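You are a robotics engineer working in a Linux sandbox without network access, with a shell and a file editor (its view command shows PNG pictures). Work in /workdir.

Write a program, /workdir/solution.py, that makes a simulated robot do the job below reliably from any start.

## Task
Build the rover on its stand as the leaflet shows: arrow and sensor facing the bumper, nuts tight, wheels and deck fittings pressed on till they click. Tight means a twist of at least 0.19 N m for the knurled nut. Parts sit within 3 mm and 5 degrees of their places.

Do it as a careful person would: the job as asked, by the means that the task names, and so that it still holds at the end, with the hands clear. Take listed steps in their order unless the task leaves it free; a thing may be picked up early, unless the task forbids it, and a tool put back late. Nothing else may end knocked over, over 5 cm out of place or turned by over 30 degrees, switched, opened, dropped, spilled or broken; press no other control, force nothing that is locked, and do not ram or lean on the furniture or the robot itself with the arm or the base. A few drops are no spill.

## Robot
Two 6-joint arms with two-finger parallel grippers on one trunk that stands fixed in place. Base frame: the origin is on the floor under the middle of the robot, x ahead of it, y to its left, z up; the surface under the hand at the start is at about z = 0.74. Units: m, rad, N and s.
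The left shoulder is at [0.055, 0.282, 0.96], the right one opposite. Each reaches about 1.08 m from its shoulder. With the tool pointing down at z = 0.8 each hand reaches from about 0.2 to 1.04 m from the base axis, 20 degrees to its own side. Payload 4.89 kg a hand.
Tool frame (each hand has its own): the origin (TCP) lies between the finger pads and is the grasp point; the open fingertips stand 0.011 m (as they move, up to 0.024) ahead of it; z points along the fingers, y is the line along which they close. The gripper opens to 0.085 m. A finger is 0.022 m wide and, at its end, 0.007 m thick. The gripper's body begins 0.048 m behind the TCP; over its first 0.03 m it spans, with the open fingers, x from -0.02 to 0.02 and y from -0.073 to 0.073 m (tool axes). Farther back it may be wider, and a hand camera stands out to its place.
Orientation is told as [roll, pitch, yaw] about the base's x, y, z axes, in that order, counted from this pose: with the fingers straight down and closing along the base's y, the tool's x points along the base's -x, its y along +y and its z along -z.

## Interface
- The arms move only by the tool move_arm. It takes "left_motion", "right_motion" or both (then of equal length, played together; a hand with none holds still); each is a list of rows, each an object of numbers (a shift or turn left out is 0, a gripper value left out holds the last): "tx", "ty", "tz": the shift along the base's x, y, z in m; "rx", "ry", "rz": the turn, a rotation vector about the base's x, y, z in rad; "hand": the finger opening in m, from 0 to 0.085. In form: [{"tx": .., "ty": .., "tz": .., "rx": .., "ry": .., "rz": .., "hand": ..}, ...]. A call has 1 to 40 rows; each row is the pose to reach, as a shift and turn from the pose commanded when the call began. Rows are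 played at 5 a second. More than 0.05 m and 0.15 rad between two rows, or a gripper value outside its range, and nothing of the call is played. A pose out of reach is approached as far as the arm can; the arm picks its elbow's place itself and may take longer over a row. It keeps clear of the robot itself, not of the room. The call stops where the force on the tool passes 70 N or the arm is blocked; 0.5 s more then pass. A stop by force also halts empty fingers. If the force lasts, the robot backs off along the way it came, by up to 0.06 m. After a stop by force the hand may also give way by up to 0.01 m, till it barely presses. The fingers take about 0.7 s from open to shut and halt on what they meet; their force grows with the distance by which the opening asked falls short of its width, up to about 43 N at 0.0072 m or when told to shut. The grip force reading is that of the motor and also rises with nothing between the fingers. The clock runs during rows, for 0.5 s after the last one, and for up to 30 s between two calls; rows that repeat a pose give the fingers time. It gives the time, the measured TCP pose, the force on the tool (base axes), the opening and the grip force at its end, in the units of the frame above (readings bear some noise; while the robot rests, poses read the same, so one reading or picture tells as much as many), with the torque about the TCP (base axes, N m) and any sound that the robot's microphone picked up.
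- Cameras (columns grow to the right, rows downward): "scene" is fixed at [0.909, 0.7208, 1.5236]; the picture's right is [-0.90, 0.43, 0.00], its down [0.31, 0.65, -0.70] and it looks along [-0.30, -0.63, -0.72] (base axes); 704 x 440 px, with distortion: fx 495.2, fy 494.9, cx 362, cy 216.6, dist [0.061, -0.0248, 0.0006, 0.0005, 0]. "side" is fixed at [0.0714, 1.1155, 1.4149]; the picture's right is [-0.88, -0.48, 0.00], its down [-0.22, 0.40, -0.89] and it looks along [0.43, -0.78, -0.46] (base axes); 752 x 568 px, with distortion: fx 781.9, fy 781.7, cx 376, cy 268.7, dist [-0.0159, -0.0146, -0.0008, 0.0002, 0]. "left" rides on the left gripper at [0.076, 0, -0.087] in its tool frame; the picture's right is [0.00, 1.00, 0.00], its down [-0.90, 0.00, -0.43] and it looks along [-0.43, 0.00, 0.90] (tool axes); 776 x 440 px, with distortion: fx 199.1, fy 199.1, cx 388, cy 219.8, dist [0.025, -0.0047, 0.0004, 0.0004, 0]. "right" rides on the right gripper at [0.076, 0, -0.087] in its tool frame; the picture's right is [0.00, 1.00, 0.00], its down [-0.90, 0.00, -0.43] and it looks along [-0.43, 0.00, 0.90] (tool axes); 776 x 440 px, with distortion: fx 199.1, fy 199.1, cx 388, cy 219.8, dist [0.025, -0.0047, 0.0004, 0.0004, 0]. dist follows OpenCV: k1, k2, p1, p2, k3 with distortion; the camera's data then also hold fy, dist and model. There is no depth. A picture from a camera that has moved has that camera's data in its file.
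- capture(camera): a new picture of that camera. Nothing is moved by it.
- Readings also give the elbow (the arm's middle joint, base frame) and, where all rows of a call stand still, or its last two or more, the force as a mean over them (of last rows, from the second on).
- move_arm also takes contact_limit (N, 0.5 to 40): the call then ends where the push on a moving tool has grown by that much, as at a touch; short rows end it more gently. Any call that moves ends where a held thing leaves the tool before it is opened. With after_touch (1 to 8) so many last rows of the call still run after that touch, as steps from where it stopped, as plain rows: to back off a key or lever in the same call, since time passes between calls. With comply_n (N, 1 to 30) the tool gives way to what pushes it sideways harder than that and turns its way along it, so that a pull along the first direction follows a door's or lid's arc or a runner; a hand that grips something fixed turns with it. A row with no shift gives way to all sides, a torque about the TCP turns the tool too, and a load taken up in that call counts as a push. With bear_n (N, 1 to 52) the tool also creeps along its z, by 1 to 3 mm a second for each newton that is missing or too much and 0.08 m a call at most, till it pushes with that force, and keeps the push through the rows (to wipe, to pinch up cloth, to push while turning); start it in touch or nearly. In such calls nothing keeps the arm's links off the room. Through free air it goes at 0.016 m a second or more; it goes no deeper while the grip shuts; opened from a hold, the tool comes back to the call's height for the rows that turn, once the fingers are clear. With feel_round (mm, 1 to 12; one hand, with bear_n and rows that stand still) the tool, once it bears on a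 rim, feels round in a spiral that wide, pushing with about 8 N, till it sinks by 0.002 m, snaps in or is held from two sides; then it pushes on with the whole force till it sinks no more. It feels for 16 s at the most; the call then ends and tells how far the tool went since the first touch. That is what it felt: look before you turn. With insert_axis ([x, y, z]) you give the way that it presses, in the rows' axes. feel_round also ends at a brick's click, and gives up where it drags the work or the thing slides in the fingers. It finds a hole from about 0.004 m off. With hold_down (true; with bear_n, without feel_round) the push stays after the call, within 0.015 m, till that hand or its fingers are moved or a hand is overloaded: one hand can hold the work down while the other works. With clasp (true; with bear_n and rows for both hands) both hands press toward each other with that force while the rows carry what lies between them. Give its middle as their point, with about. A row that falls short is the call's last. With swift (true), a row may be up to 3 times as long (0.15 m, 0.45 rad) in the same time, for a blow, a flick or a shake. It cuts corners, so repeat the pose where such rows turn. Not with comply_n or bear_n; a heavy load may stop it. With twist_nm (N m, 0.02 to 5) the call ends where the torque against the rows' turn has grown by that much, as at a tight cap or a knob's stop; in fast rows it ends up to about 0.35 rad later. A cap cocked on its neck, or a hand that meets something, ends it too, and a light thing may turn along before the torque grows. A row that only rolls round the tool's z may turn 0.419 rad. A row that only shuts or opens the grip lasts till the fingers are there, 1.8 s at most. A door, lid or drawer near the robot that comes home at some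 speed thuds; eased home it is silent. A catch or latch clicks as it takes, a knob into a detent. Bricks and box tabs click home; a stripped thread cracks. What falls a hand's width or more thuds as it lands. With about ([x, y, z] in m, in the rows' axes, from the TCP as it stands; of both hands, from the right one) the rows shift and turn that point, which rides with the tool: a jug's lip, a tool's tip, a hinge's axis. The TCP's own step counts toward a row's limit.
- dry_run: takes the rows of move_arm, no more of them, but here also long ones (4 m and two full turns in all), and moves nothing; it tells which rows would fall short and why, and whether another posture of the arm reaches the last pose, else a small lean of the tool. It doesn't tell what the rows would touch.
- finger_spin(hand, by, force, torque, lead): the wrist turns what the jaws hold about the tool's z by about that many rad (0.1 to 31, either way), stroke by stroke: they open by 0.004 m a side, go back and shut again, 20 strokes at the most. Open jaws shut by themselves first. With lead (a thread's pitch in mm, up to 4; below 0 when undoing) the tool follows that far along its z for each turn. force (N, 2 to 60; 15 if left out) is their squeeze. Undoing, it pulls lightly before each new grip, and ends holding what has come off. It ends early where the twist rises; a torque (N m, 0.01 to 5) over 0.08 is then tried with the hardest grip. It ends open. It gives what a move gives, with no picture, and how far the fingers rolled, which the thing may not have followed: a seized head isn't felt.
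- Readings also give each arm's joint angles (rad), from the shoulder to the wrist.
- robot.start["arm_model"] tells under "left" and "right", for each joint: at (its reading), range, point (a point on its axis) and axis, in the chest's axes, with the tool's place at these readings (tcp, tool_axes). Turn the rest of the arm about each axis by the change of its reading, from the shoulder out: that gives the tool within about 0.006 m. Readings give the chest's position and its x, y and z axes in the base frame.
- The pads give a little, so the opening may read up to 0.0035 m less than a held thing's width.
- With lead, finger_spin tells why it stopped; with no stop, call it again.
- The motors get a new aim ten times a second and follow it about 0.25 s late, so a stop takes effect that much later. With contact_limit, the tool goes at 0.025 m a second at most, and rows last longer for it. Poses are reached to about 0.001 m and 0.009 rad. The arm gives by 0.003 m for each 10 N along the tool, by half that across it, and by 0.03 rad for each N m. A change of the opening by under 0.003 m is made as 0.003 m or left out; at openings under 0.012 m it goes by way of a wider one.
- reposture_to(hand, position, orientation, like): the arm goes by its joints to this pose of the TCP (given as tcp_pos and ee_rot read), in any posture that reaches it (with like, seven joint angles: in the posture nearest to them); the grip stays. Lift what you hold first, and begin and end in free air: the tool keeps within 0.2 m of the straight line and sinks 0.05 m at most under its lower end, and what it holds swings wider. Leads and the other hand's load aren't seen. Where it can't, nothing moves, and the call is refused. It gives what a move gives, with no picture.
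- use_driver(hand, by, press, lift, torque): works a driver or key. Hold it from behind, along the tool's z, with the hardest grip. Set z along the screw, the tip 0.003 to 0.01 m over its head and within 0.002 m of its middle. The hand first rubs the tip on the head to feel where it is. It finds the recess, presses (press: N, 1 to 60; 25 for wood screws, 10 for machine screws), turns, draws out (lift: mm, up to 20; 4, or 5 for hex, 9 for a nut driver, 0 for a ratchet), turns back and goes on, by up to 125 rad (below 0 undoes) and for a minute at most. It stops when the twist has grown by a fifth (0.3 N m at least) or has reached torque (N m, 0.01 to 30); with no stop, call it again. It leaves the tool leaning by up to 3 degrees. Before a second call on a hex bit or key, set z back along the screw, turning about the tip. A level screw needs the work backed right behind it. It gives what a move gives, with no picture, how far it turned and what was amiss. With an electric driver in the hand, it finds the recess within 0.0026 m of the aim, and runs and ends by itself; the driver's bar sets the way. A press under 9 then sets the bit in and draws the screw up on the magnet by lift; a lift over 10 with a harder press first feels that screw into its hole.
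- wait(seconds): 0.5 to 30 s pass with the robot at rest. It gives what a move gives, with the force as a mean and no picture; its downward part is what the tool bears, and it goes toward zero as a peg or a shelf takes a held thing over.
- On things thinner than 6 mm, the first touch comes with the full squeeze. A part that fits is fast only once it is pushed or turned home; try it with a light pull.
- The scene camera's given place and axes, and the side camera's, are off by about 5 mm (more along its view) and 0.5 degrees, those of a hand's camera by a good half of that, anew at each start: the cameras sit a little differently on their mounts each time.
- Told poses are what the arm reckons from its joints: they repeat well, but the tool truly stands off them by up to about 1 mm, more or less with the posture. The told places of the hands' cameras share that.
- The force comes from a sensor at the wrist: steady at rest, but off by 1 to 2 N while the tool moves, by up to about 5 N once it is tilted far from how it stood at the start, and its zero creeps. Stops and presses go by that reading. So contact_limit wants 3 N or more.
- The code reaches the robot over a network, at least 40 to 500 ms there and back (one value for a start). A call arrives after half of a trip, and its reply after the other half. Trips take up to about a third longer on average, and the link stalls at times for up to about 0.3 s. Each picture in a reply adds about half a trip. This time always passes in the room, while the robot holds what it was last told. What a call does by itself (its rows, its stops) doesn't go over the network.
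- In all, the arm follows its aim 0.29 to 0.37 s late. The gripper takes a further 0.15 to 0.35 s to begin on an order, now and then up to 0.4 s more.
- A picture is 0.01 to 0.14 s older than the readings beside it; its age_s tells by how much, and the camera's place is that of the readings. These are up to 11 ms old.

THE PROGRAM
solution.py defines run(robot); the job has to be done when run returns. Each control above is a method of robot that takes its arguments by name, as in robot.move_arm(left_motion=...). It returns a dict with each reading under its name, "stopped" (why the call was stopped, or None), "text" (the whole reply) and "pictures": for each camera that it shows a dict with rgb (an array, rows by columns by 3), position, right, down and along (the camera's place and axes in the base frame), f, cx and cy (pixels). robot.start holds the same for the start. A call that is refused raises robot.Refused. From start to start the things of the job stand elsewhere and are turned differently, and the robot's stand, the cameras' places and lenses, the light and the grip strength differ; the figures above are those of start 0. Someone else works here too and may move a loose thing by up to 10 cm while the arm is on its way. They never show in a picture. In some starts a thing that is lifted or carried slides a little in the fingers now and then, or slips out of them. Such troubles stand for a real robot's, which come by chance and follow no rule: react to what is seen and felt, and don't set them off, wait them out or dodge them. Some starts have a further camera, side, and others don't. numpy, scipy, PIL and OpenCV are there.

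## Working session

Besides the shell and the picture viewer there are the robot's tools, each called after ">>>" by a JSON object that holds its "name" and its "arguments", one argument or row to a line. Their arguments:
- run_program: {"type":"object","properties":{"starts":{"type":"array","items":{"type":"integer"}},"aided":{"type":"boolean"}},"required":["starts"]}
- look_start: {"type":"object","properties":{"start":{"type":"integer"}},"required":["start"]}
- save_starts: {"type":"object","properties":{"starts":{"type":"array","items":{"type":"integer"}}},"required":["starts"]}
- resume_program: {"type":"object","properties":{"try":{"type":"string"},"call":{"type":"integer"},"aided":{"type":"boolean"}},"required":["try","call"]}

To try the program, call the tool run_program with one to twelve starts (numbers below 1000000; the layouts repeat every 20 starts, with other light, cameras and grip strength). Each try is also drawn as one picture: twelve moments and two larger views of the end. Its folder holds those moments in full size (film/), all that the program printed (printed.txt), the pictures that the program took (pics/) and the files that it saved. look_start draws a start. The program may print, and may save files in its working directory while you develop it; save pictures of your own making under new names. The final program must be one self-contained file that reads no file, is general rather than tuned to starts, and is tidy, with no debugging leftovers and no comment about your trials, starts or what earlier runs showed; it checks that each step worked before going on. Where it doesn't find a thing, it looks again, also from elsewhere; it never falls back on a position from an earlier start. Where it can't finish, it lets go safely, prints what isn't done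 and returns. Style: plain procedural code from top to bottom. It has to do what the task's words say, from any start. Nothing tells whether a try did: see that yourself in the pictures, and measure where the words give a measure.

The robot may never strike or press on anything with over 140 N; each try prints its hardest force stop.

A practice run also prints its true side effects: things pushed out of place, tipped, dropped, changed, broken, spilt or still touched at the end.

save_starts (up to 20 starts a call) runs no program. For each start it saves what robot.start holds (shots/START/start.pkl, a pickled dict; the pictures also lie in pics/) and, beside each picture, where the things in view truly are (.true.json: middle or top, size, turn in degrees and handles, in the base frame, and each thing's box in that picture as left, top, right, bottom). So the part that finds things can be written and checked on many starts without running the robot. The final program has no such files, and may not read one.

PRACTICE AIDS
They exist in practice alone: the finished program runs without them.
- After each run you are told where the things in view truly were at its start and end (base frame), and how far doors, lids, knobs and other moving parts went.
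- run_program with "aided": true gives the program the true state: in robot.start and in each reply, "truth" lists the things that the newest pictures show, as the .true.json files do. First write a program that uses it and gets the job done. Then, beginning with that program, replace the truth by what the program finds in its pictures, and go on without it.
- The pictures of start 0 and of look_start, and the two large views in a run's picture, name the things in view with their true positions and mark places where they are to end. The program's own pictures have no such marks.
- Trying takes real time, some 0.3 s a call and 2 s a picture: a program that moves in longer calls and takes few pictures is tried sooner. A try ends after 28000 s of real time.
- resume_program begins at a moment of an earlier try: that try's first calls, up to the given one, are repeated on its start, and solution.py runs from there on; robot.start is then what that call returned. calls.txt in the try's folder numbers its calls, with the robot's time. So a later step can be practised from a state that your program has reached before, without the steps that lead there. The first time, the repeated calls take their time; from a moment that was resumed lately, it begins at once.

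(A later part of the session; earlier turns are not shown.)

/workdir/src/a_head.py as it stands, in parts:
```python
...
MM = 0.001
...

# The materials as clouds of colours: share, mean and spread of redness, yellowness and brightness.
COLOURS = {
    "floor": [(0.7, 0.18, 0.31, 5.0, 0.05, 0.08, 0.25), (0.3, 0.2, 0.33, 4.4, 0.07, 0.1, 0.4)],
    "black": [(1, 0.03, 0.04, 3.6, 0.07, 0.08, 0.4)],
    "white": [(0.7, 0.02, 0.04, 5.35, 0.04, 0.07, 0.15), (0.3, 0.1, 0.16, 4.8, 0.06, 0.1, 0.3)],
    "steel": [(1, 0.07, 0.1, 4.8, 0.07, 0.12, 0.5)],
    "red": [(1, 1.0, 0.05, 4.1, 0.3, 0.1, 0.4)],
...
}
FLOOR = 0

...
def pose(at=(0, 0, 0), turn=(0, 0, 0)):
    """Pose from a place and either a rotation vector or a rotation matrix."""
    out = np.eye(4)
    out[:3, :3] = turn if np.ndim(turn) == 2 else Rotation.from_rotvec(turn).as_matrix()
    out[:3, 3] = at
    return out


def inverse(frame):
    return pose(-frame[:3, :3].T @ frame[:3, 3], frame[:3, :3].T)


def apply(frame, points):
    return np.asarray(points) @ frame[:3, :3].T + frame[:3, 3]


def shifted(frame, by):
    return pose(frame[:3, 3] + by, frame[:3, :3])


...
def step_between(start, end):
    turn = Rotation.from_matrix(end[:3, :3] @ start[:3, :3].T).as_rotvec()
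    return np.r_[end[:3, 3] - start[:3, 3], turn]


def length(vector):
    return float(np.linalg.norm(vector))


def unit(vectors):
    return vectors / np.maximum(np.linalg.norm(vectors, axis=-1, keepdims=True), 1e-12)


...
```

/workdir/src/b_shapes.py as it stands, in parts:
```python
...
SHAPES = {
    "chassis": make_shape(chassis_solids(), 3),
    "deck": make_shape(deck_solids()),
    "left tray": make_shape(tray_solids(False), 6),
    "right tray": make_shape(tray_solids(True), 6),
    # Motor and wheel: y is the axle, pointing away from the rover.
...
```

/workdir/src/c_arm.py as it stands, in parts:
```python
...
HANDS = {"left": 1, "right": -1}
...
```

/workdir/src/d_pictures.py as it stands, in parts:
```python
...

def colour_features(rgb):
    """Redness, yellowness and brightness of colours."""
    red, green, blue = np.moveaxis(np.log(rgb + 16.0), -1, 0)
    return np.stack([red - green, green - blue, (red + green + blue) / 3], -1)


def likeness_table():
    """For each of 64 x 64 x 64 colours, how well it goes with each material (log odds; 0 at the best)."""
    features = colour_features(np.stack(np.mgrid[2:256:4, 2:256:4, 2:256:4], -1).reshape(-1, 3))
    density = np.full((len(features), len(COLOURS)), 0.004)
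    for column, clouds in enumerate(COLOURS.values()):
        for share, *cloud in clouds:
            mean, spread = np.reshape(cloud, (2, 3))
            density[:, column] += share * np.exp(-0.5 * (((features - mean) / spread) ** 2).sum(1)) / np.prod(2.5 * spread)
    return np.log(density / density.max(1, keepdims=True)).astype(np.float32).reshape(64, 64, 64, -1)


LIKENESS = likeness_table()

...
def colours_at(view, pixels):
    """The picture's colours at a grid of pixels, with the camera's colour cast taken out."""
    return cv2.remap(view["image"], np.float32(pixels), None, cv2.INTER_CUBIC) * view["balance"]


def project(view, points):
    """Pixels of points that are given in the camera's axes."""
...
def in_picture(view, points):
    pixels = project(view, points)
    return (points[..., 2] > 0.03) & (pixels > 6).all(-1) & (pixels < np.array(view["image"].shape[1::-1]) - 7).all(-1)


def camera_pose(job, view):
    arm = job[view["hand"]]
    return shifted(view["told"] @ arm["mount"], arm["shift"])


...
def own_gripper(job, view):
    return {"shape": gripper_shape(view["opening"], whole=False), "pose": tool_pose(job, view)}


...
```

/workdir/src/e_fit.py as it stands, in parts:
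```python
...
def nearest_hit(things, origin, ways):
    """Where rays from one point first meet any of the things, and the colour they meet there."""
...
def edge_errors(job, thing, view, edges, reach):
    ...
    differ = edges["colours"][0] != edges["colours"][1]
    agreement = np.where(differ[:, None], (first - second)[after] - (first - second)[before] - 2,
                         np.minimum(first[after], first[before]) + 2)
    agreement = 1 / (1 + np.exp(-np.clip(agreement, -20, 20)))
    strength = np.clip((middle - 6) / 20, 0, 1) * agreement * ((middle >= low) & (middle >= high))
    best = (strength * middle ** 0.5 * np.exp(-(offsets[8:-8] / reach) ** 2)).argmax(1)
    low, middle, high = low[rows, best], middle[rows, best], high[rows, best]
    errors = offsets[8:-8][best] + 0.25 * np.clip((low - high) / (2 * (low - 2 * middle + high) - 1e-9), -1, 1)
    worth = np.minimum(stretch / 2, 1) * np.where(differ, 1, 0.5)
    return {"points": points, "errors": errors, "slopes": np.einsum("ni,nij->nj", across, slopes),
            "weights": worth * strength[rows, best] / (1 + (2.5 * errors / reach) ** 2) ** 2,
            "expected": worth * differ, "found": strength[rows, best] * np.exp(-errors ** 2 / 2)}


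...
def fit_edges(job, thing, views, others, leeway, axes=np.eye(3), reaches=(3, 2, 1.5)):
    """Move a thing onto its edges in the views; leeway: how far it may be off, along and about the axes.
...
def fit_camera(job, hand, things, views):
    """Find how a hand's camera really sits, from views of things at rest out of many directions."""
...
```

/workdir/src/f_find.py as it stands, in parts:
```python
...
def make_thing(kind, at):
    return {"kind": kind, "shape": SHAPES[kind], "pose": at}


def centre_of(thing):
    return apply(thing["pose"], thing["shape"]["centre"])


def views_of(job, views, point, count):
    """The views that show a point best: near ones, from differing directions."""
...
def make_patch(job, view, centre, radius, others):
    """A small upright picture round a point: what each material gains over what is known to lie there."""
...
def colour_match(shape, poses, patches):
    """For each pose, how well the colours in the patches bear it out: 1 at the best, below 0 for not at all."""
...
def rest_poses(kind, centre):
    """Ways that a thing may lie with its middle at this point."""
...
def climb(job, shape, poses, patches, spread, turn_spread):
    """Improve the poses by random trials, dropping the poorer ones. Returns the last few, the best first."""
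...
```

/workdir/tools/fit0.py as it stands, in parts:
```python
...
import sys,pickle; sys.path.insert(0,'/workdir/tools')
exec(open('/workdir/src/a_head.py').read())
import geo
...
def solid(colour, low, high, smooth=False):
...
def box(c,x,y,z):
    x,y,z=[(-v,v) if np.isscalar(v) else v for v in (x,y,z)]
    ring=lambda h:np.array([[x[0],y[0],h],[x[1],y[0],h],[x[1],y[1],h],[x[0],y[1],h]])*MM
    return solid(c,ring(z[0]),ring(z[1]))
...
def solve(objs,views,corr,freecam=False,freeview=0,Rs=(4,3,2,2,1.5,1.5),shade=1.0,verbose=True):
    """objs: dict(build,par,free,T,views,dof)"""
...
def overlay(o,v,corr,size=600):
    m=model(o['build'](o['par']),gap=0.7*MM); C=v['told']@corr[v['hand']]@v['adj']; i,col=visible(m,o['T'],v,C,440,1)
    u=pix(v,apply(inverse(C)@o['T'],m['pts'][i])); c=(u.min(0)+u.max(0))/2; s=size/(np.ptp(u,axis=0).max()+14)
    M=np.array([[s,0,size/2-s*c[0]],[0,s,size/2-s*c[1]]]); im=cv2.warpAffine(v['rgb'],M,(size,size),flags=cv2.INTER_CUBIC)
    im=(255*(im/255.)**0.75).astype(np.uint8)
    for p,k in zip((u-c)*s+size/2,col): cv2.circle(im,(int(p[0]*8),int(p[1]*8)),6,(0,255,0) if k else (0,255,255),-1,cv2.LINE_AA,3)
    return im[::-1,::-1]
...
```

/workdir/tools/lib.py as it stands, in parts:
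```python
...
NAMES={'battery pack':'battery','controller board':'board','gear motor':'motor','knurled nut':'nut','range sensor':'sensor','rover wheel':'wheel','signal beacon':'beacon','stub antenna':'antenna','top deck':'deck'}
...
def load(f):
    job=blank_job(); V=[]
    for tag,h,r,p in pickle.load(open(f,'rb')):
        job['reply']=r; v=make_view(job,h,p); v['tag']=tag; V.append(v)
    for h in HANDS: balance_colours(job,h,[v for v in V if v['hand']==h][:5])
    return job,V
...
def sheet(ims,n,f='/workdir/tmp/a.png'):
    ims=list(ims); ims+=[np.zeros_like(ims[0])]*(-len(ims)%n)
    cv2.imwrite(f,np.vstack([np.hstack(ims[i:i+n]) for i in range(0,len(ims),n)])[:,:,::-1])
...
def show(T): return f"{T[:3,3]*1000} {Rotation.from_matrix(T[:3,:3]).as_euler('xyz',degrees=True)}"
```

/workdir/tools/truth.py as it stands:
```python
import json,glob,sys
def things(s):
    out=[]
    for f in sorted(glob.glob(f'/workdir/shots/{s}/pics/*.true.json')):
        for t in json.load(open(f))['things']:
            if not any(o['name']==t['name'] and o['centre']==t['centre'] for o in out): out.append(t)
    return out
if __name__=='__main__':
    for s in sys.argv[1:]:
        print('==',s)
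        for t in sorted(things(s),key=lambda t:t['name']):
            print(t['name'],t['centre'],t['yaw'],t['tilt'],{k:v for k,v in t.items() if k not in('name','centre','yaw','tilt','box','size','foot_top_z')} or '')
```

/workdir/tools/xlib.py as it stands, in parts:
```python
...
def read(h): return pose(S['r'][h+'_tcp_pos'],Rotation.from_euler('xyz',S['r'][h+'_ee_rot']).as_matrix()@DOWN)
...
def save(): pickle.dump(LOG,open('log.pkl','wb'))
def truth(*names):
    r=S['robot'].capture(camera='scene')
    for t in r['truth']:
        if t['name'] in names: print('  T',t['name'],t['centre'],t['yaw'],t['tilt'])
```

>>> {"name": "run_program", "arguments": {
  "starts": [1,8,9,15,4],
  "aided": true
}}

```text
start 1: the program ran to its end; ended at 169 s after 108 calls; force stops 0; side effects: none; picture: runs/012_start1/film.png
truly, at the start (base frame, m): gear motor middle [0.536, 0.162, 0.762], turned -95.0 degrees; gear motor middle [0.62, 0.154, 0.762], turned -95.0 degrees; gear motor middle [0.57, -0.191, 0.762], turned -90.0 degrees; gear motor middle [0.655, -0.191, 0.762], turned -90.0 degrees; battery pack middle [0.699, 0.347, 0.761], turned -97.0 degrees; top deck middle [0.699, 0.196, 0.762], turned -5.0 degrees; rover wheel middle [0.544, 0.26, 0.777], turned 175.0 degrees; rover wheel middle [0.628, 0.253, 0.777], turned 175.0 degrees; rover wheel middle [0.569, -0.29, 0.777], turned 0.0 degrees; rover wheel middle [0.656, -0.29, 0.777], turned 180.0 degrees; knurled nut middle [0.524, -0.38, 0.756], turned 114.0 degrees; knurled nut middle [0.518, -0.126, 0.749], turned 43.0 degrees; controller board middle [0.738, -0.185, 0.764], turned -90.0 degrees; range sensor middle [0.65, -0.339, 0.758], turned 180.0 degrees; stub antenna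 middle [0.738, -0.34, 0.794], turned -90.0 degrees; signal beacon middle [0.508, -0.449, 0.749], turned -112.0 degrees
truly, at the end (base frame, m): gear motor middle [0.536, 0.162, 0.762], turned -95.0 degrees; gear motor middle [0.62, 0.154, 0.762], turned -95.0 degrees; gear motor middle [0.57, -0.191, 0.762], turned -90.0 degrees; gear motor middle [0.655, -0.191, 0.762], turned -90.0 degrees; battery pack middle [0.699, 0.347, 0.761], turned -97.0 degrees; top deck middle [0.699, 0.196, 0.762], turned -5.0 degrees; rover wheel middle [0.544, 0.26, 0.777], turned 175.0 degrees; rover wheel middle [0.628, 0.253, 0.777], turned 175.0 degrees; rover wheel middle [0.569, -0.29, 0.777], turned 0.0 degrees; rover wheel middle [0.656, -0.29, 0.777], turned 180.0 degrees; knurled nut middle [0.524, -0.38, 0.756], turned 114.0 degrees; knurled nut middle [0.518, -0.126, 0.749], turned 43.0 degrees; controller board middle [0.738, -0.185, 0.764], turned -90.0 degrees; range sensor middle [0.65, -0.339, 0.758], turned 180.0 degrees; stub antenna middle [0.738, -0.34, 0.794], turned -90.0 degrees; signal beacon middle [0.508, -0.449, 0.749], turned -112.0 degrees

start 8: the program ran to its end; ended at 151 s after 108 calls; force stops 0; side effects: none; picture: runs/012_start8/film.png
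truly, at the start (base frame, m): gear motor middle [0.57, 0.271, 0.762], turned -91.0 degrees; gear motor middle [0.655, 0.271, 0.762], turned -91.0 degrees; gear motor middle [0.57, -0.091, 0.762], turned -90.0 degrees; gear motor middle [0.655, -0.091, 0.762], turned -90.0 degrees; battery pack middle [0.524, 0.479, 0.761], turned 128.0 degrees; top deck middle [0.73, 0.32, 0.762], turned 0.0 degrees; rover wheel middle [0.569, 0.37, 0.777], turned 180.0 degrees; rover wheel middle [0.654, 0.37, 0.777], turned 180.0 degrees; rover wheel middle [0.569, -0.19, 0.777], turned 0.0 degrees; rover wheel middle [0.656, -0.19, 0.777], turned 180.0 degrees; knurled nut middle [0.788, -0.325, 0.751], turned -168.0 degrees; knurled nut middle [0.698, -0.344, 0.751], turned -155.0 degrees; controller board middle [0.714, -0.047, 0.764], turned 143.0 degrees; range sensor middle [0.774, -0.208, 0.761], turned 69.0 degrees; stub antenna middle [0.738, -0.24, 0.794], turned -90.0 degrees; signal beacon middle [0.64, -0.228, 0.758], turned 55.0 degrees
truly, at the end (base frame, m): gear motor middle [0.57, 0.271, 0.762], turned -91.0 degrees; gear motor middle [0.655, 0.271, 0.762], turned -91.0 degrees; gear motor middle [0.57, -0.091, 0.762], turned -90.0 degrees; gear motor middle [0.655, -0.091, 0.762], turned -90.0 degrees; battery pack middle [0.524, 0.479, 0.761], turned 128.0 degrees; top deck middle [0.73, 0.32, 0.762], turned 0.0 degrees; rover wheel middle [0.569, 0.37, 0.777], turned 180.0 degrees; rover wheel middle [0.654, 0.37, 0.777], turned 180.0 degrees; rover wheel middle [0.569, -0.19, 0.777], turned 0.0 degrees; rover wheel middle [0.656, -0.19, 0.777], turned 180.0 degrees; knurled nut middle [0.788, -0.325, 0.751], turned -168.0 degrees; knurled nut middle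 [0.698, -0.344, 0.751], turned -155.0 degrees; controller board middle [0.714, -0.047, 0.764], turned 143.0 degrees; range sensor middle [0.774, -0.208, 0.761], turned 69.0 degrees; stub antenna middle [0.738, -0.24, 0.794], turned -90.0 degrees; signal beacon middle [0.64, -0.228, 0.758], turned 55.0 degrees

start 9: the program ran to its end; ended at 156 s after 98 calls; force stops 0; side effects: none; picture: runs/012_start9/film.png
truly, at the start (base frame, m): gear motor middle [0.712, 0.102, 0.762], turned -89.0 degrees; gear motor middle [0.797, 0.104, 0.762], turned -89.0 degrees; gear motor middle [0.72, -0.241, 0.762], turned -90.0 degrees; gear motor middle [0.805, -0.241, 0.762], turned -90.0 degrees; battery pack middle [0.856, 0.289, 0.761], turned 17.0 degrees; top deck middle [0.871, 0.154, 0.762], turned 1.0 degrees; rover wheel middle [0.71, 0.201, 0.777], turned -179.0 degrees; rover wheel middle [0.795, 0.203, 0.777], turned -179.0 degrees; rover wheel middle [0.719, -0.34, 0.777], turned 0.0 degrees; rover wheel middle [0.804, -0.34, 0.777], turned 0.0 degrees; knurled nut middle [0.669, -0.494, 0.749], turned -174.0 degrees; knurled nut middle [0.874, -0.482, 0.756], turned -66.0 degrees; controller board middle [0.872, -0.175, 0.758], turned 138.0 degrees; range sensor middle [0.886, -0.323, 0.787], turned -90.0 degrees; stub antenna middle [0.888, -0.39, 0.794], turned -90.0 degrees; signal beacon middle [0.847, -0.408, 0.758], turned 49.0 degrees
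truly, at the end (base frame, m): gear motor middle [0.712, 0.102, 0.762], turned -89.0 degrees; gear motor middle [0.797, 0.104, 0.762], turned -89.0 degrees; gear motor middle [0.72, -0.241, 0.762], turned -90.0 degrees; gear motor middle [0.805, -0.241, 0.762], turned -90.0 degrees; battery pack middle [0.856, 0.289, 0.761], turned 17.0 degrees; top deck middle [0.871, 0.154, 0.762], turned 1.0 degrees; rover wheel middle [0.71, 0.201, 0.777], turned -179.0 degrees; rover wheel middle [0.795, 0.203, 0.777], turned -179.0 degrees; rover wheel middle [0.719, -0.34, 0.777], turned 0.0 degrees; rover wheel middle [0.804, -0.34, 0.777], turned 0.0 degrees; knurled nut middle [0.669, -0.494, 0.749], turned -174.0 degrees; knurled nut middle [0.874, -0.482, 0.756], turned -66.0 degrees; controller board middle [0.872, -0.175, 0.758], turned 138.0 degrees; range sensor middle [0.886, -0.323, 0.787], turned -90.0 degrees; stub antenna middle [0.888, -0.39, 0.794], turned -90.0 degrees; signal beacon middle [0.847, -0.408, 0.758], turned 49.0 degrees
no ik right [ 0.95 -0.26  1.07]
no ik right [ 0.92 -0.53  1.07]
no ik left [0.95 0.14 1.07]
no ik left [0.92 0.41 1.07]
no ik left [0.9158 0.16   0.9382]

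start 15: the program ran to its end; ended at 185 s after 100 calls; force stops 0; side effects: none; picture: runs/012_start15/film.png
truly, at the start (base frame, m): gear motor middle [0.64, 0.241, 0.762], turned -88.0 degrees; gear motor middle [0.725, 0.245, 0.762], turned -88.0 degrees; gear motor middle [0.67, -0.091, 0.762], turned -89.0 degrees; gear motor middle [0.755, -0.091, 0.762], turned -89.0 degrees; battery pack middle [0.665, 0.464, 0.761], turned -173.0 degrees; top deck middle [0.798, 0.296, 0.762], turned 2.0 degrees; rover wheel middle [0.635, 0.34, 0.777], turned -178.0 degrees; rover wheel middle [0.72, 0.343, 0.777], turned -178.0 degrees; rover wheel middle [0.669, -0.19, 0.777], turned 0.0 degrees; rover wheel middle [0.754, -0.19, 0.777], turned 0.0 degrees; knurled nut middle [0.7, -0.255, 0.756], turned -103.0 degrees; knurled nut middle [0.623, -0.267, 0.756], turned 75.0 degrees; controller board middle [0.861, -0.019, 0.756], turned 91.0 degrees; range sensor middle [0.602, -0.067, 0.755], turned 100.0 degrees; stub antenna middle [0.838, -0.24, 0.794], turned -90.0 degrees; signal beacon middle [0.923, -0.251, 0.749], turned -165.0 degrees
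truly, at the end (base frame, m): gear motor middle [0.64, 0.241, 0.762], turned -88.0 degrees; gear motor middle [0.725, 0.245, 0.762], turned -88.0 degrees; gear motor middle [0.67, -0.091, 0.762], turned -89.0 degrees; gear motor middle [0.755, -0.091, 0.762], turned -89.0 degrees; battery pack middle [0.665, 0.464, 0.761], turned -173.0 degrees; top deck middle [0.798, 0.296, 0.762], turned 2.0 degrees; rover wheel middle [0.635, 0.34, 0.777], turned -178.0 degrees; rover wheel middle [0.72, 0.343, 0.777], turned -178.0 degrees; rover wheel middle [0.669, -0.19, 0.777], turned 0.0 degrees; rover wheel middle [0.754, -0.19, 0.777], turned 0.0 degrees; knurled nut middle [0.7, -0.255, 0.756], turned -103.0 degrees; knurled nut middle [0.623, -0.267, 0.756], turned 75.0 degrees; controller board middle [0.861, -0.019, 0.756], turned 91.0 degrees; range sensor middle [0.602, -0.067, 0.755], turned 100.0 degrees; stub antenna middle [0.838, -0.24, 0.794], turned -90.0 degrees; signal beacon middle [0.923, -0.251, 0.749], turned -165.0 degrees
no ik right [ 0.9  -0.11  1.07]
no ik left [0.9  0.29 1.07]
no ik right [ 0.90505 -0.019    0.8882 ]
no ik right [ 0.96705 -0.251    0.8882 ]

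start 4: the program ran to its end; ended at 169 s after 108 calls; force stops 0; side effects: none; picture: runs/012_start4/film.png
truly, at the start (base frame, m): gear motor middle [0.602, 0.163, 0.762], turned -98.0 degrees; gear motor middle [0.686, 0.153, 0.762], turned -98.0 degrees; gear motor middle [0.618, -0.186, 0.762], turned -88.0 degrees; gear motor middle [0.703, -0.184, 0.762], turned -88.0 degrees; battery pack middle [0.592, 0.336, 0.761], turned -49.0 degrees; top deck middle [0.766, 0.193, 0.762], turned -6.0 degrees; rover wheel middle [0.612, 0.261, 0.777], turned 173.0 degrees; rover wheel middle [0.696, 0.252, 0.777], turned 173.0 degrees; rover wheel middle [0.619, -0.285, 0.777], turned 1.0 degrees; rover wheel middle [0.706, -0.283, 0.777], turned -179.0 degrees; knurled nut middle [0.577, -0.335, 0.756], turned 59.0 degrees; knurled nut middle [0.684, -0.424, 0.756], turned 173.0 degrees; controller board middle [0.684, -0.352, 0.762], turned 126.0 degrees; range sensor middle [0.827, -0.354, 0.76], turned 109.0 degrees; stub antenna middle [0.789, -0.331, 0.794], turned -89.0 degrees; signal beacon middle [0.845, -0.405, 0.753], turned 22.0 degrees
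truly, at the end (base frame, m): gear motor middle [0.602, 0.163, 0.762], turned -98.0 degrees; gear motor middle [0.686, 0.153, 0.762], turned -98.0 degrees; gear motor middle [0.618, -0.186, 0.762], turned -88.0 degrees; gear motor middle [0.703, -0.184, 0.762], turned -88.0 degrees; battery pack middle [0.592, 0.336, 0.761], turned -49.0 degrees; top deck middle [0.766, 0.193, 0.762], turned -6.0 degrees; rover wheel middle [0.612, 0.261, 0.777], turned 173.0 degrees; rover wheel middle [0.696, 0.252, 0.777], turned 173.0 degrees; rover wheel middle [0.619, -0.285, 0.777], turned 1.0 degrees; rover wheel middle [0.706, -0.283, 0.777], turned -179.0 degrees; knurled nut middle [0.577, -0.335, 0.756], turned 59.0 degrees; knurled nut middle [0.684, -0.424, 0.756], turned 173.0 degrees; controller board middle [0.684, -0.352, 0.762], turned 126.0 degrees; range sensor middle [0.827, -0.354, 0.76], turned 109.0 degrees; stub antenna middle [0.789, -0.331, 0.794], turned -89.0 degrees; signal beacon middle [0.845, -0.405, 0.753], turned 22.0 degrees
```

```bash
cd /workdir; cat > tmp/boot.py <<'E'
exec(open('/workdir/tools/lib.py').read())
ALL=[X,-X,Y,-Y,Z,-Z]
KINDS={'chassis':{'ups':[Z]},'deck':{'ups':[Z]},'motor':{'ups':[Z]},'wheel':{'ups':[Z]},'battery':{'ups':[Z]},'sensor':{'ups':ALL},'board':{'ups':[Z]},'beacon':{'ups':[X]},'antenna':{'ups':[Z]},'nut':{'ups':[Z,X,X+Z]}}
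for s in map(int,sys.argv[1:]):
    f=sorted(glob.glob(f'runs/01[12]_start{s}/log.pkl'))[-1]; job,V=load(f)
    TR=[(NAMES[t['name']],np.array(t['centre']),t) for t in truth.things(s)]
    A=[c for k,c,t in TR if k=='antenna'][0]; TR.append(('chassis',np.array([A[0]-0.143,A[1]+0.33,0.775]),{}))
    TR.sort(key=lambda a:list(KINDS).index(a[0])); things=[]
    def locate(k,c,t,others):
        h='left' if c[1]>A[1]+0.4 else 'right'
        W=views_of(job,[v for v in V if v['hand']==h],c,5); sh=SHAPES[k]; P=[make_patch(job,v,c,sh['radius']+0.02,others) for v in W]
        ts=0.25 if k not in('chassis','deck') else 0.03
        if k=='nut':
            KINDS[k]['ups']=[np.array([np.sin(np.radians(t['tilt'])),0,np.cos(np.radians(t['tilt']))])]
            cand=rest_poses(k,c); R=[fit_edges(job,make_thing(k,p),W,others,[0.0005]*3+[0.03]*3,reaches=(2,)) for p in cand[::1 if t['tilt']>3 else 24]]
            T,sup=max(R,key=lambda r:r[1]); return make_thing(k,T),sup
        ps=climb(job,sh,rest_poses(k,c),P,[0.004]*3,[ts,ts,max(ts,0.1)]); R=[]
        for p in ps[:2]:
            T,sup=fit_edges(job,make_thing(k,p),W,others,[0.005]*3+[0.3]*3); R.append((sup+colour_match(sh,T[None],P)[0],sup,T))
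        sc,sup,T=max(R,key=lambda r:r[0]); return make_thing(k,T),sup
    th,_=locate(*TR[0],[]); poses={}
    for h in HANDS: fit_camera(job,h,[th],views_of(job,[u for u in V if u['hand']==h],TR[0][1],7)); poses[h]=th['pose']
    m0={h:step_between(np.eye(4),job[h]['mount'])*1000 for h in HANDS}
    things=[th]
    for k,c,t in TR[1:]:
        if k!='nut': things.append(locate(k,c,t,things)[0])
    t0=time.time()
    for h in HANDS:
        mine=[t for t in things if t is th or (t['pose'][1,3]>th['pose'][1,3])==(h=='left')]
        fit_camera(job,h,mine,[v for v in V if v['hand']==h and v['tag'] in('chassis','mid')]); poses[h]=th['pose']
        E=np.array([centre_of(t)-c for t,(k,c,_) in zip(things,TR) if any(t is m for m in mine[1:])])*1000
        print(s,h,m0[h],step_between(np.eye(4),job[h]['mount'])*1000,show(th['pose']),'err',E.mean(0),E.std(0))
    job['left']['shift']=poses['right'][:3,3]-poses['left'][:3,3]
    for t in things[1:]:
        if t['pose'][1,3]>th['pose'][1,3]: t['pose']=shifted(t['pose'],job['left']['shift'])
    for k,c,t in TR:
        if k=='nut': n,sup=locate(k,c+E.mean(0)*MM,t,things); things.append(n)
    pickle.dump(({h:job[h] for h in HANDS},[(t['kind'],t['pose']) for t in things],f),open(f'tmp/boot{s}.pkl','wb'))
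E
export OMP_NUM_THREADS=1 OPENBLAS_NUM_THREADS=1; (time python3 tmp/boot.py 12 13 14 17 > tmp/o1.txt) & python3 tmp/boot.py 1 8 9 15 4 > tmp/o2.txt; wait; cat tmp/o1.txt tmp/o2.txt
```

```text
12 left [-0.34  2.76  1.18 15.7   2.95 -3.29] [-2.37 -0.43 -0.32 -0.36  5.79  0.56] [649.56  40.05 765.61] [-0.16  0.12  0.  ] err [-0.63  0.15  0.12] [0.34 0.49 0.16]
12 right [  5.59   0.28  -5.15  -3.28 -11.1    1.06] [ 2.98  0.96 -5.67 -1.42  2.41  0.08] [649.83  38.94 764.69] [-0.2   0.08 -0.06] err [-0.45 -1.58 -0.3 ] [0.34 0.42 0.18]
13 left [-0.66  0.53  0.92 -0.62  0.73 -5.55] [-0.18  0.8   0.8  -0.57 -0.9  -5.97] [750.67  89.52 766.23] [-0.09  0.25 -0.02] err [ 0.5  -0.36  0.99] [0.32 0.68 0.15]
13 right [-0.98  0.07 -0.33 -3.72 -4.07 -2.11] [-1.05 -0.34 -0.44 -5.89 -3.54 -2.16] [750.62  91.61 764.59] [ 0.09 -0.    0.05] err [ 0.97  1.07 -0.82] [0.45 0.37 0.39]
14 left [ 1.18 -0.05  0.76 -8.93 -8.4   6.84] [-0.58  0.96  1.24 -4.3   4.26 -2.89] [648.93 140.05 764.97] [-0.14  0.11 -0.01] err [-1.   -0.05 -0.43] [0.24 0.44 0.26]
14 right [-1.82 -1.04 -2.95 -5.42  4.59 -1.57] [-1.49 -1.07 -2.95 -5.56  2.76 -0.71] [649.53 139.89 765.26] [0.06 0.12 0.08] err [-0.34 -0.44 -0.17] [0.36 0.39 0.25]
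17 left [ 0.3  -1.6  -0.21 -4.11 -2.91  9.48] [-0.26 -0.8  -0.29 -1.77  4.16  3.18] [599.41 -10.4  765.02] [-0.17  0.08 -0.04] err [-0.54 -0.42 -0.49] [0.3  0.3  0.12]
17 right [ 2.71 -0.74 -2.2   2.86 -8.77  1.03] [ 1.98 -1.07 -2.26  1.46 -5.35  1.69] [601.07 -10.35 763.66] [0.04 0.07 0.04] err [ 1.35 -0.93 -1.96] [0.27 0.33 0.1 ]
1 left [-0.98  2.77 -1.37 -2.84 -2.    1.13] [-0.74  2.78 -0.89 -2.32 -3.    0.05] [600.66  -9.64 765.35] [-0.29  0.13 -0.07] err [ 0.7   0.98 -0.36] [0.37 0.4  0.25]
1 right [-2.01  0.76 -0.79 -0.28  1.39 -5.95] [-1.67 -0.27 -0.82 -4.43 -0.19 -6.42] [599.22  -9.15 763.72] [-0.07  0.1  -0.04] err [-0.99  0.5  -1.36] [0.22 0.34 0.23]
8 left [ 0.85  0.14 -0.17  2.27  4.77  2.16] [1.47 0.58 0.36 4.45 2.17 1.97] [599.61  91.21 765.83] [-0.13  0.29 -0.06] err [-0.53  1.36  0.47] [0.11 0.24 0.14]
8 right [-2.16  0.37  0.5   0.19  0.9  -1.4 ] [-2.04 -0.12  0.49 -1.76  0.28 -0.44] [598.55  90.73 763.24] [ 0.02  0.22 -0.03] err [-1.77  0.47 -2.18] [0.32 0.36 0.27]
9 left [ 0.2  -2.58 -0.11 -1.36  1.38  1.45] [ 0.33 -3.05  0.16 -2.82  1.01  0.19] [750.9  -59.57 765.45] [-0.13  0.23 -0.05] err [ 0.49  0.72 -0.08] [0.28 0.42 0.11]
9 right [ -2.25  -2.44  -0.29 -22.63   5.76   9.15] [ 0.07  2.78  4.26 -2.32 -3.07  1.5 ] [749.79 -59.07 764.5 ] [ 0.07  0.11 -0.04] err [-0.33  0.46 -0.84] [0.33 0.19 0.17]
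15 left [ 1.57  0.3  -4.22 11.46  3.39 -5.02] [ 1.85 -1.83 -6.22 -0.91  2.79 -2.42] [700.82  90.37 765.85] [-0.17  0.11 -0.07] err [0.99 0.81 0.37] [0.15 0.4  0.17]
15 right [ 3.78 -0.11 -2.63 -9.19 -1.09 -0.78] [ 2.63  0.23 -2.87 -8.17  4.85 -0.66] [699.24  91.15 763.36] [-0.03  0.11 -0.03] err [-0.97  0.81 -1.84] [0.37 0.21 0.43]
4 left [ 0.97  0.45 -7.31  4.59 -2.7   2.39] [ 0.73 -0.35 -7.44  1.95 -1.29  1.17] [649.95 -10.86 765.75] [-0.21  0.02 -0.02] err [-0.17 -0.47  0.16] [0.26 0.38 0.14]
4 right [-2.36 -0.43  4.94 -3.37  3.28 -4.37] [-2.3   0.52  5.53  2.1   2.16 -2.6 ] [650.68 -10.82 764.28] [ 0.01  0.05 -0.02] err [ 0.62 -1.19 -1.07] [0.32 0.27 0.19]
real	1m27.287s
user	1m25.392s
sys	0m0.891s
```

```bash
cd /workdir; cat > tmp/col2.py <<'E'
exec(open('/workdir/tools/lib.py').read())
rng=np.random.default_rng(0); D=[]
for s in (12,13,14,17,1,8,9,15,4):
    arms,th,f=pickle.load(open(f'tmp/boot{s}.pkl','rb')); job,V=load(f)
    for h in HANDS: job[h].update(mount=arms[h]['mount'],shift=arms[h]['shift'])
    things=[make_thing(*t) for t in th]
    for v in V:
        C=camera_pose(job,v)
        for ki,t in enumerate(things):
            c=centre_of(t); d=length(c-C[:3,3])
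            if d>0.45 or not in_picture(v,apply(inverse(C),c)): continue
            n=300 if t['kind'] in('nut','beacon','antenna','board','sensor') else 120
            P=c+rng.uniform(-1,1,(n,3))*(t['shape']['radius']+0.006); R=P-C[:3,3]; R=R[in_picture(v,R@C[:3,:3])]
            if not len(R): continue
            a=unit(np.cross(R,Z+0.01*X)); b=unit(np.cross(R,a)); e=1.3*d/199
            near=[o for o in things if length(centre_of(o)-c)<0.25]
            cs=[nearest_hit(near,C[:3,3],R+o*e)[1] for o in (0,a,-a,b,-b)]
            g=[nearest_hit([own_gripper(job,v)],C[:3,3],R+o*e*8)[0] for o in (a,-a,b,-b)]
            ok=(np.array(cs)==cs[0]).all(0)&np.isinf(g).all(0)
            if not ok.any(): continue
            rgb=colours_at(v,project(v,R[ok]@C[:3,:3])[None])[0]
            D.append(np.c_[np.clip(rgb,0,255),cs[0][ok],np.full(ok.sum(),s),np.full(ok.sum(),ki)])
D=np.vstack(D); np.save('tmp/colours.npy',D); print(np.bincount(D[:,3].astype(int)))
E
python3 tmp/col2.py; cat > tmp/col3.py <<'E'
exec(open('/workdir/tools/lib.py').read())
D=np.load('tmp/colours.npy'); F=colour_features(D[:,:3]); k=D[:,3].astype(int); rng=np.random.default_rng(0)
pal=[(150,120,80),(120,120,120),(255,255,255),(0,200,255),(255,0,0),(255,255,0),(255,0,255),(255,128,0),(0,200,0),(0,160,160),(60,60,255)]
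ims=[]
for (i,j,xr,yr,cl) in ((0,1,(-1.5,1.8),(-1.2,2),range(11)),(1,2,(-0.3,1.9),(2.8,5.7),(0,1,2,5,6)),(0,2,(-0.3,1.2),(2.8,5.7),(0,1,2,6,7))):
    im=np.zeros((600,520,3),np.uint8); idx=np.concatenate([rng.choice(np.flatnonzero(k==c),3000) for c in cl]); rng.shuffle(idx)
    for n in idx: cv2.circle(im,(int((F[n,i]-xr[0])/(xr[1]-xr[0])*520),int(600-(F[n,j]-yr[0])/(yr[1]-yr[0])*600)),0,pal[k[n]],-1)
    ims.append(im)
sheet(ims,3)
E
python3 tmp/col3.py
```

```text
[327032  34415  12938   5832   7141   6843  19839   6601   6555  11921   3817]
```

View /workdir/tmp/a.png

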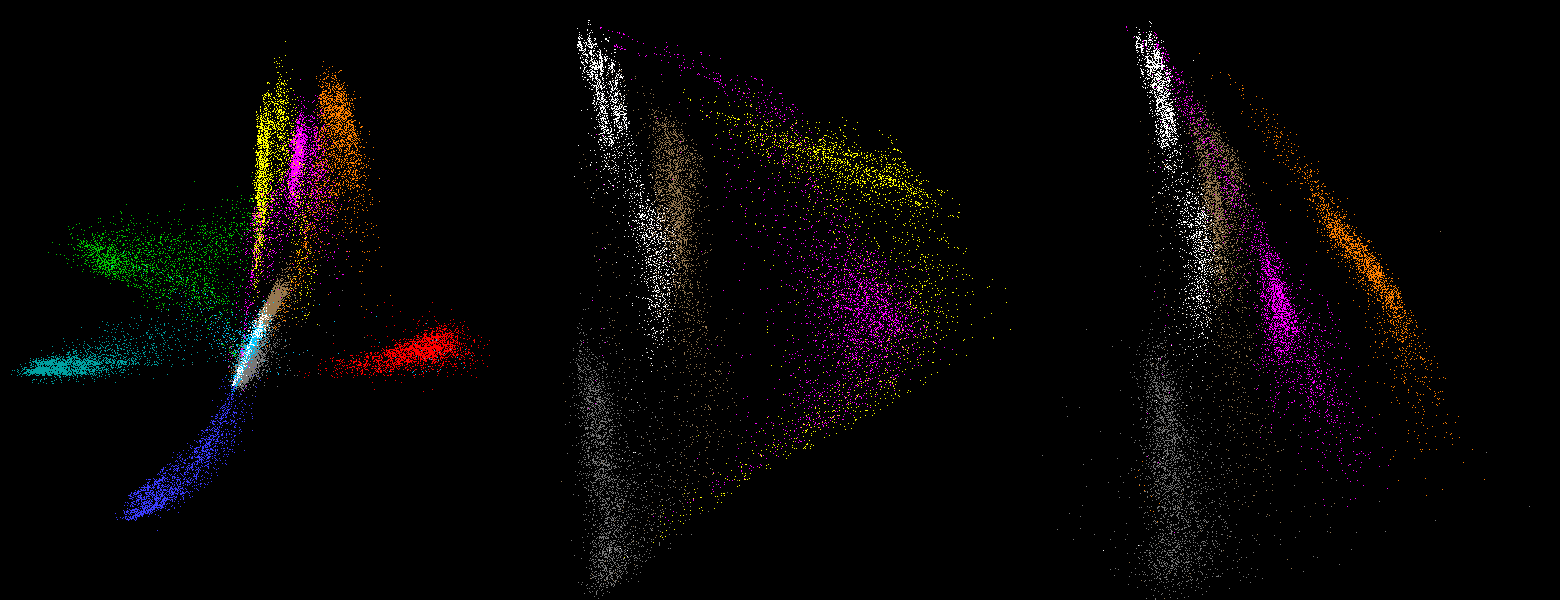

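```bash
cd /workdir; cat > tmp/col4.py <<'E'
exec(open('/workdir/tools/lib.py').read())
from scipy.optimize import minimize
D=np.load('tmp/colours.npy'); F=colour_features(D[:,:3]); k=D[:,3].astype(int); rng=np.random.default_rng(0)
L=np.array([3.0,3.6,4.1,4.5,4.9,5.25,5.6])
out=''
for c,name in enumerate(COLOURS):
    f=F[k==c]; f=f[rng.choice(len(f),min(len(f),15000),replace=False)]
    W=np.array([np.interp(f[:,2],L,np.eye(len(L))[i]) for i in range(len(L))]).T
    share=W.mean(0)/np.gradient(L)
    def nll(p):
        a,b,sa,sb=p[:7],p[7:14],np.exp(p[14]),np.exp(p[15])
        q=((f[:,0]-W@a)/sa)**2+((f[:,1]-W@b)/sb)**2
        return (4*np.log1p(q/6)).mean()+p[14]+p[15]+0.03*((np.diff(a)**2).sum()+(np.diff(b)**2).sum())+0.01*(a[-1]**2+b[-1]**2)
    p=minimize(nll,np.r_[np.full(7,np.median(f[:,0])),np.full(7,np.median(f[:,1])),-2,-2],method='L-BFGS-B').x
    t=lambda v:'('+', '.join(str(int(round(x*100))) for x in v)+')'
    out+=f'    "{name}": [{t(share/share.sum())}, {t(p[:7])}, {t(p[7:14])}, {t(np.exp(p[14:]))}],\n'
print(out)
E
python3 tmp/col4.py
```

```text
    "floor": [(1, 4, 10, 34, 43, 8, 0), (26, 31, 25, 23, 21, 13, -3), (17, 50, 42, 37, 35, 25, -12), (3, 5)],
    "black": [(37, 47, 15, 1, 0, 0, 0), (10, 7, 2, 7, 6, 5, 4), (9, 5, -2, 8, 7, 6, 4), (5, 6)],
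    "white": [(0, 0, 7, 22, 20, 38, 13), (-2, 10, 16, 17, 9, 5, 0), (14, 22, 28, 29, 13, 7, -4), (2, 4)],
    "steel": [(0, 2, 4, 19, 42, 22, 10), (-26, -33, 3, 15, 9, 4, 1), (47, 46, 27, 26, 13, 5, 1), (4, 4)],
    "red": [(3, 17, 44, 33, 3, 0, 0), (91, 136, 124, 100, 56, 44, 33), (-3, 14, 17, 9, 4, 2, 1), (10, 4)],
    "yellow": [(1, 8, 13, 19, 48, 10, 0), (45, 41, 30, 26, 16, 11, 7), (21, 92, 136, 134, 114, 43, 33), (2, 14)],
    "brass": [(0, 10, 45, 25, 8, 9, 3), (68, 55, 41, 35, 21, 11, 0), (33, 88, 121, 105, 83, 69, 2), (3, 11)],
    "orange": [(0, 4, 24, 52, 15, 4, 0), (79, 81, 76, 61, 44, 29, 5), (57, 75, 122, 140, 72, 32, 17), (3, 13)],
    "green": [(0, 13, 52, 27, 5, 2, 0), (-72, -79, -64, -17, -12, 0, 1), (73, 70, 63, 52, 32, 15, 15), (21, 9)],
    "teal": [(3, 15, 39, 39, 4, 0, 0), (-35, -88, -115, -106, -46, -36, -27), (21, 12, 5, 3, 6, 4, 3), (14, 3)],
    "blue": [(5, 10, 11, 36, 25, 10, 2), (-3, -23, -37, -60, -35, -7, -5), (-20, -48, -62, -71, -49, -20, -7), (10, 7)],
```

```bash
cd /workdir; python3 - <<'E'
import re
s=open('src/a_head.py').read()
a=s.index('# The materials as clouds'); b=s.index('FLOOR = 0')
s=s[:a]+'''# The materials' colours in hundredths: how often each brightness of SHADES comes up, the redness and the
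# yellowness at that brightness, and the spread of these two. "floor" is the bench and the card trays.
SHADES = (3.0, 3.6, 4.1, 4.5, 4.9, 5.25, 5.6)
COLOURS = {
    "floor": [(1, 4, 10, 34, 41, 9, 1), (26, 31, 25, 23, 21, 13, 3), (17, 50, 42, 37, 35, 25, 6), (4, 7)],
    "black": [(35, 45, 16, 4, 0, 0, 0), (10, 7, 3, 6, 6, 5, 4), (9, 5, 0, 6, 7, 6, 4), (6, 8)],
    "white": [(0, 0, 7, 22, 20, 38, 13), (10, 10, 16, 17, 9, 5, 0), (14, 22, 28, 29, 13, 7, -2), (4, 6)],
    "steel": [(0, 3, 8, 19, 38, 22, 10), (8, 10, 12, 15, 9, 4, 1), (12, 20, 25, 26, 13, 5, 1), (5, 7)],
    "red": [(3, 17, 44, 30, 5, 1, 0), (91, 136, 124, 100, 56, 30, 10), (-3, 14, 17, 9, 4, 2, 1), (16, 6)],
    "yellow": [(1, 8, 13, 19, 48, 10, 1), (45, 41, 30, 26, 16, 11, 2), (21, 92, 136, 134, 114, 55, 10), (4, 20)],
    "brass": [(0, 10, 45, 25, 8, 9, 3), (68, 55, 41, 35, 21, 11, 0), (33, 88, 121, 105, 83, 69, 2), (5, 17)],
    "orange": [(0, 4, 24, 52, 15, 4, 1), (79, 81, 76, 61, 44, 29, 5), (57, 75, 122, 140, 72, 32, 10), (6, 20)],
    "green": [(2, 13, 50, 27, 5, 2, 1), (-50, -79, -64, -25, -12, 0, 1), (40, 70, 63, 52, 32, 15, 10), (25, 12)],
    "teal": [(3, 15, 39, 37, 6, 0, 0), (-35, -88, -115, -106, -46, -20, -5), (21, 12, 5, 3, 6, 4, 3), (20, 5)],
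    "blue": [(5, 10, 11, 36, 25, 10, 3), (-10, -23, -37, -60, -35, -7, -2), (-25, -48, -62, -71, -49, -20, -5), (13, 11)],
}
'''+s[b:]
open('src/a_head.py','w').write(s)
s=open('src/d_pictures.py').read()
a=s.index('def colour_features'); b=s.index('LIKENESS = ')
s=s[:a]+'''def likeness_table():
    """For each of 64 x 64 x 64 colours, how well it goes with each material (log odds; 0 at the best)."""
    red, green, blue = np.log(np.mgrid[2:256:4, 2:256:4, 2:256:4] + 16.0)
    brightness, densities = (red + green + blue) / 3, []
    for *curves, spread in COLOURS.values():
        share, redness, yellowness = (np.interp(brightness, SHADES, curve) for curve in curves)
        off = ((100 * (red - green) - redness) / spread[0]) ** 2 + ((100 * (green - blue) - yellowness) / spread[1]) ** 2
        densities.append(0.0003 + (share + 0.1) / np.prod(spread) / (1 + off / 6) ** 4)
    return np.float32(np.log(np.stack(densities, -1) / np.max(densities, 0)[..., None]))


'''+s[b:]
open('src/d_pictures.py','w').write(s)
s=open('src/e_fit.py').read()
s=s.replace("np.where(differ, 1, 0.5)","np.where(differ, 1, 0.5 if reach < 2.5 else 0.05)")
open('src/e_fit.py','w').write(s)
E
cat > tmp/m7.py <<'E'
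exec(open('tools/fit0.py').read())
def trayB(p): return [box('card',(p['x0'],p['x1']),(p['y0'],p['y1']),(-p['t'],0)),box('strip',(p['sx0'],p['sx1']),(p['sy0'],p['sy1']),(0,p['h']))]
def trayA(p): return [box('card',(p['x0'],p['x1']),(p['y0'],p['y1']),(-p['t'],0))]
def binm(p):
    ring=lambda a,b,c,h:np.array([[a,b-c,h],[a-c,b,h],[-a+c,b,h],[-a,b-c,h],[-a,-b+c,h],[-a+c,-b,h],[a-c,-b,h],[a,-b+c,h]])*MM
    return [solid('grey',ring(p['a0'],p['b0'],12,0),ring(p['a0'],p['b0'],12,0)*[p['k']/100,p['k']/100,1]+[0,0,p['h']*MM])]
def leaf(p): return [box('white',(0,1),p['w'],(0,p['h']))]
ims=[]
for s in (14,17,1):
    arms,th,f=pickle.load(open(f'tmp/boot{s}.pkl','rb')); V=load(f); corr={h:arms[h]['mount'] for h in arms}
    for v in V: v['told']=shifted(v['told'],arms[v['hand']]['shift'])
    C=th[0][1]; A=[T for k,T in th if k=='antenna'][0]
    objs=[]
    for side,build,par in ((-1,trayB,dict(x0=-166,x1=94,y0=-53,y1=247,t=8.7,sx0=-150,sx1=-102,sy0=-39,sy1=229,h=10)),(1,trayA,dict(x0=-94,x1=166,y0=-53,y1=247,t=8.7))):
        M=sorted([T for k,T in th if k=='motor' and (T[1,3]-C[1,3])*side>0],key=lambda T:T[0,3]); x=unit((M[1]-M[0])[:3,3]*[1,1,0])*side
        T=pose(np.r_[(M[0]+M[1])[:2,3]/2,(M[0]+M[1])[2,3]/2-0.0127],np.c_[x,np.cross(Z,x),Z]); print('origin',T[:3,3]*1000,'motor gap',length((M[1]-M[0])[:3,3])*1000, [(k,(apply(inverse(T),P[:3,3])*1000).round(1)) for k,P in th if k in('wheel','antenna','deck') and (P[1,3]-C[1,3])*side>0])
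        objs.append(dict(build=build,par=par,free=list(par),T=T,views=[i for i,v in enumerate(V) if v['hand']==('left' if side>0 else 'right')],dof=np.zeros(6),dmax=0.45))
    par=dict(a0=145,b0=98,k=108,h=80); objs.append(dict(build=binm,par=par,free=list(par),T=pose((A[0,3]+0.091,A[1,3]-0.238,0.74)),views=[i for i,v in enumerate(V) if v['hand']=='right'],dof=np.array([1,1,0,0,0,1]),dmax=0.5))
    solve(objs,V,corr,Rs=(8,6,5,4,3,2,2,1.5))
    ims+=[overlay(objs[0],V[2],corr,380),overlay(objs[1],V[-4 if s!=1 else -7],corr,380),overlay(objs[2],V[2],corr,380),overlay(objs[2],V[4],corr,380)]
sheet(ims,4)
E
python3 tmp/m7.py
```

```text
origin [662.19 -54.82 749.31] motor gap 85.50611142716279 [('wheel', array([41.8, 85.4, 27.6])), ('wheel', array([-43.2,  85.5,  27.6])), ('antenna', array([-125.5,  135.7,    9.4]))]
origin [642.4  306.87 748.79] motor gap 85.1870206117297 [('deck', array([117.4,  35.2,  17. ])), ('wheel', array([-43.4,  85.5,  28.1])), ('wheel', array([41.6, 85.4, 28.1]))]
n 44869 w 0.29 rms 0.244 
trayB [662.19 -54.82 749.31] [  -0.      0.   -179.94] {'x0': -166.6, 'x1': 92.1, 'y0': -53.0, 'y1': 247.3, 't': 9.7, 'sx0': -149.6, 'sx1': -101.6, 'sy0': -40.8, 'sy1': 230.3, 'h': 8.0}
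trayA [642.4  306.87 748.79] [-0.   -0.   -4.39] {'x0': -92.3, 'x1': 166.8, 'y0': -52.6, 'y1': 231.7, 't': 8.5}
binm [ 879.77 -426.92  740.  ] [-0.   -0.    0.07] {'a0': 150.6, 'b0': 100.0, 'k': 104.3, 'h': 84.6}
origin [ 613.75 -205.04  747.35] motor gap 85.29237993632557 [('wheel', array([43.5, 85.5, 27.7])), ('wheel', array([-43.1,  85.5,  27.7])), ('antenna', array([-125.4,  135.8,    9.4]))]
origin [565.57 156.52 747.31] motor gap 85.27545294570129 [('deck', array([117.6,  35.1,  17. ])), ('wheel', array([-43.3,  85.4,  27.9])), ('wheel', array([41.7, 85.1, 27.9]))]
n 43986 w 0.3 rms 0.23 
trayB [ 613.75 -205.04  747.35] [   0.      0.   -179.95] {'x0': -166.8, 'x1': 92.4, 'y0': -53.2, 'y1': 246.4, 't': 8.8, 'sx0': -149.3, 'sx1': -101.6, 'sy0': -36.3, 'sy1': 230.3, 'h': 8.7}
trayA [565.57 156.52 747.31] [-0.    0.   -6.34] {'x0': -92.0, 'x1': 167.1, 'y0': -53.0, 'y1': 232.1, 't': 14.5}
binm [ 831.13 -577.92  740.  ] [-0.   -0.    0.01] {'a0': 150.2, 'b0': 100.5, 'k': 104.7, 'h': 83.1}
origin [ 611.75 -203.87  747.86] motor gap 85.06876741646224 [('wheel', array([43.4, 85.5, 27.7])), ('wheel', array([-43.2,  85.6,  27.6])), ('antenna', array([-125.5,  135.5,    9.6]))]
origin [578.28 172.68 747.42] motor gap 85.19685683116667 [('deck', array([117.6,  35.4,  16.9])), ('wheel', array([-43.4,  85.4,  27.6])), ('wheel', array([41.8, 85.3, 27.5]))]
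n 42660 w 0.29 rms 0.221 
trayB [ 611.75 -203.87  747.86] [ -0.     0.   179.93] {'x0': -166.2, 'x1': 92.4, 'y0': -52.3, 'y1': 240.1, 't': 8.9, 'sx0': -149.3, 'sx1': -101.5, 'sy0': -40.5, 'sy1': 230.0, 'h': 8.3}
trayA [578.28 172.68 747.42] [ 0.    0.   -5.14] {'x0': -92.0, 'x1': 166.7, 'y0': -51.2, 'y1': 234.7, 't': 15.4}
binm [ 827.81 -576.14  740.  ] [-0.   -0.   -0.04] {'a0': 152.6, 'b0': 101.7, 'k': 102.5, 'h': 83.5}
```

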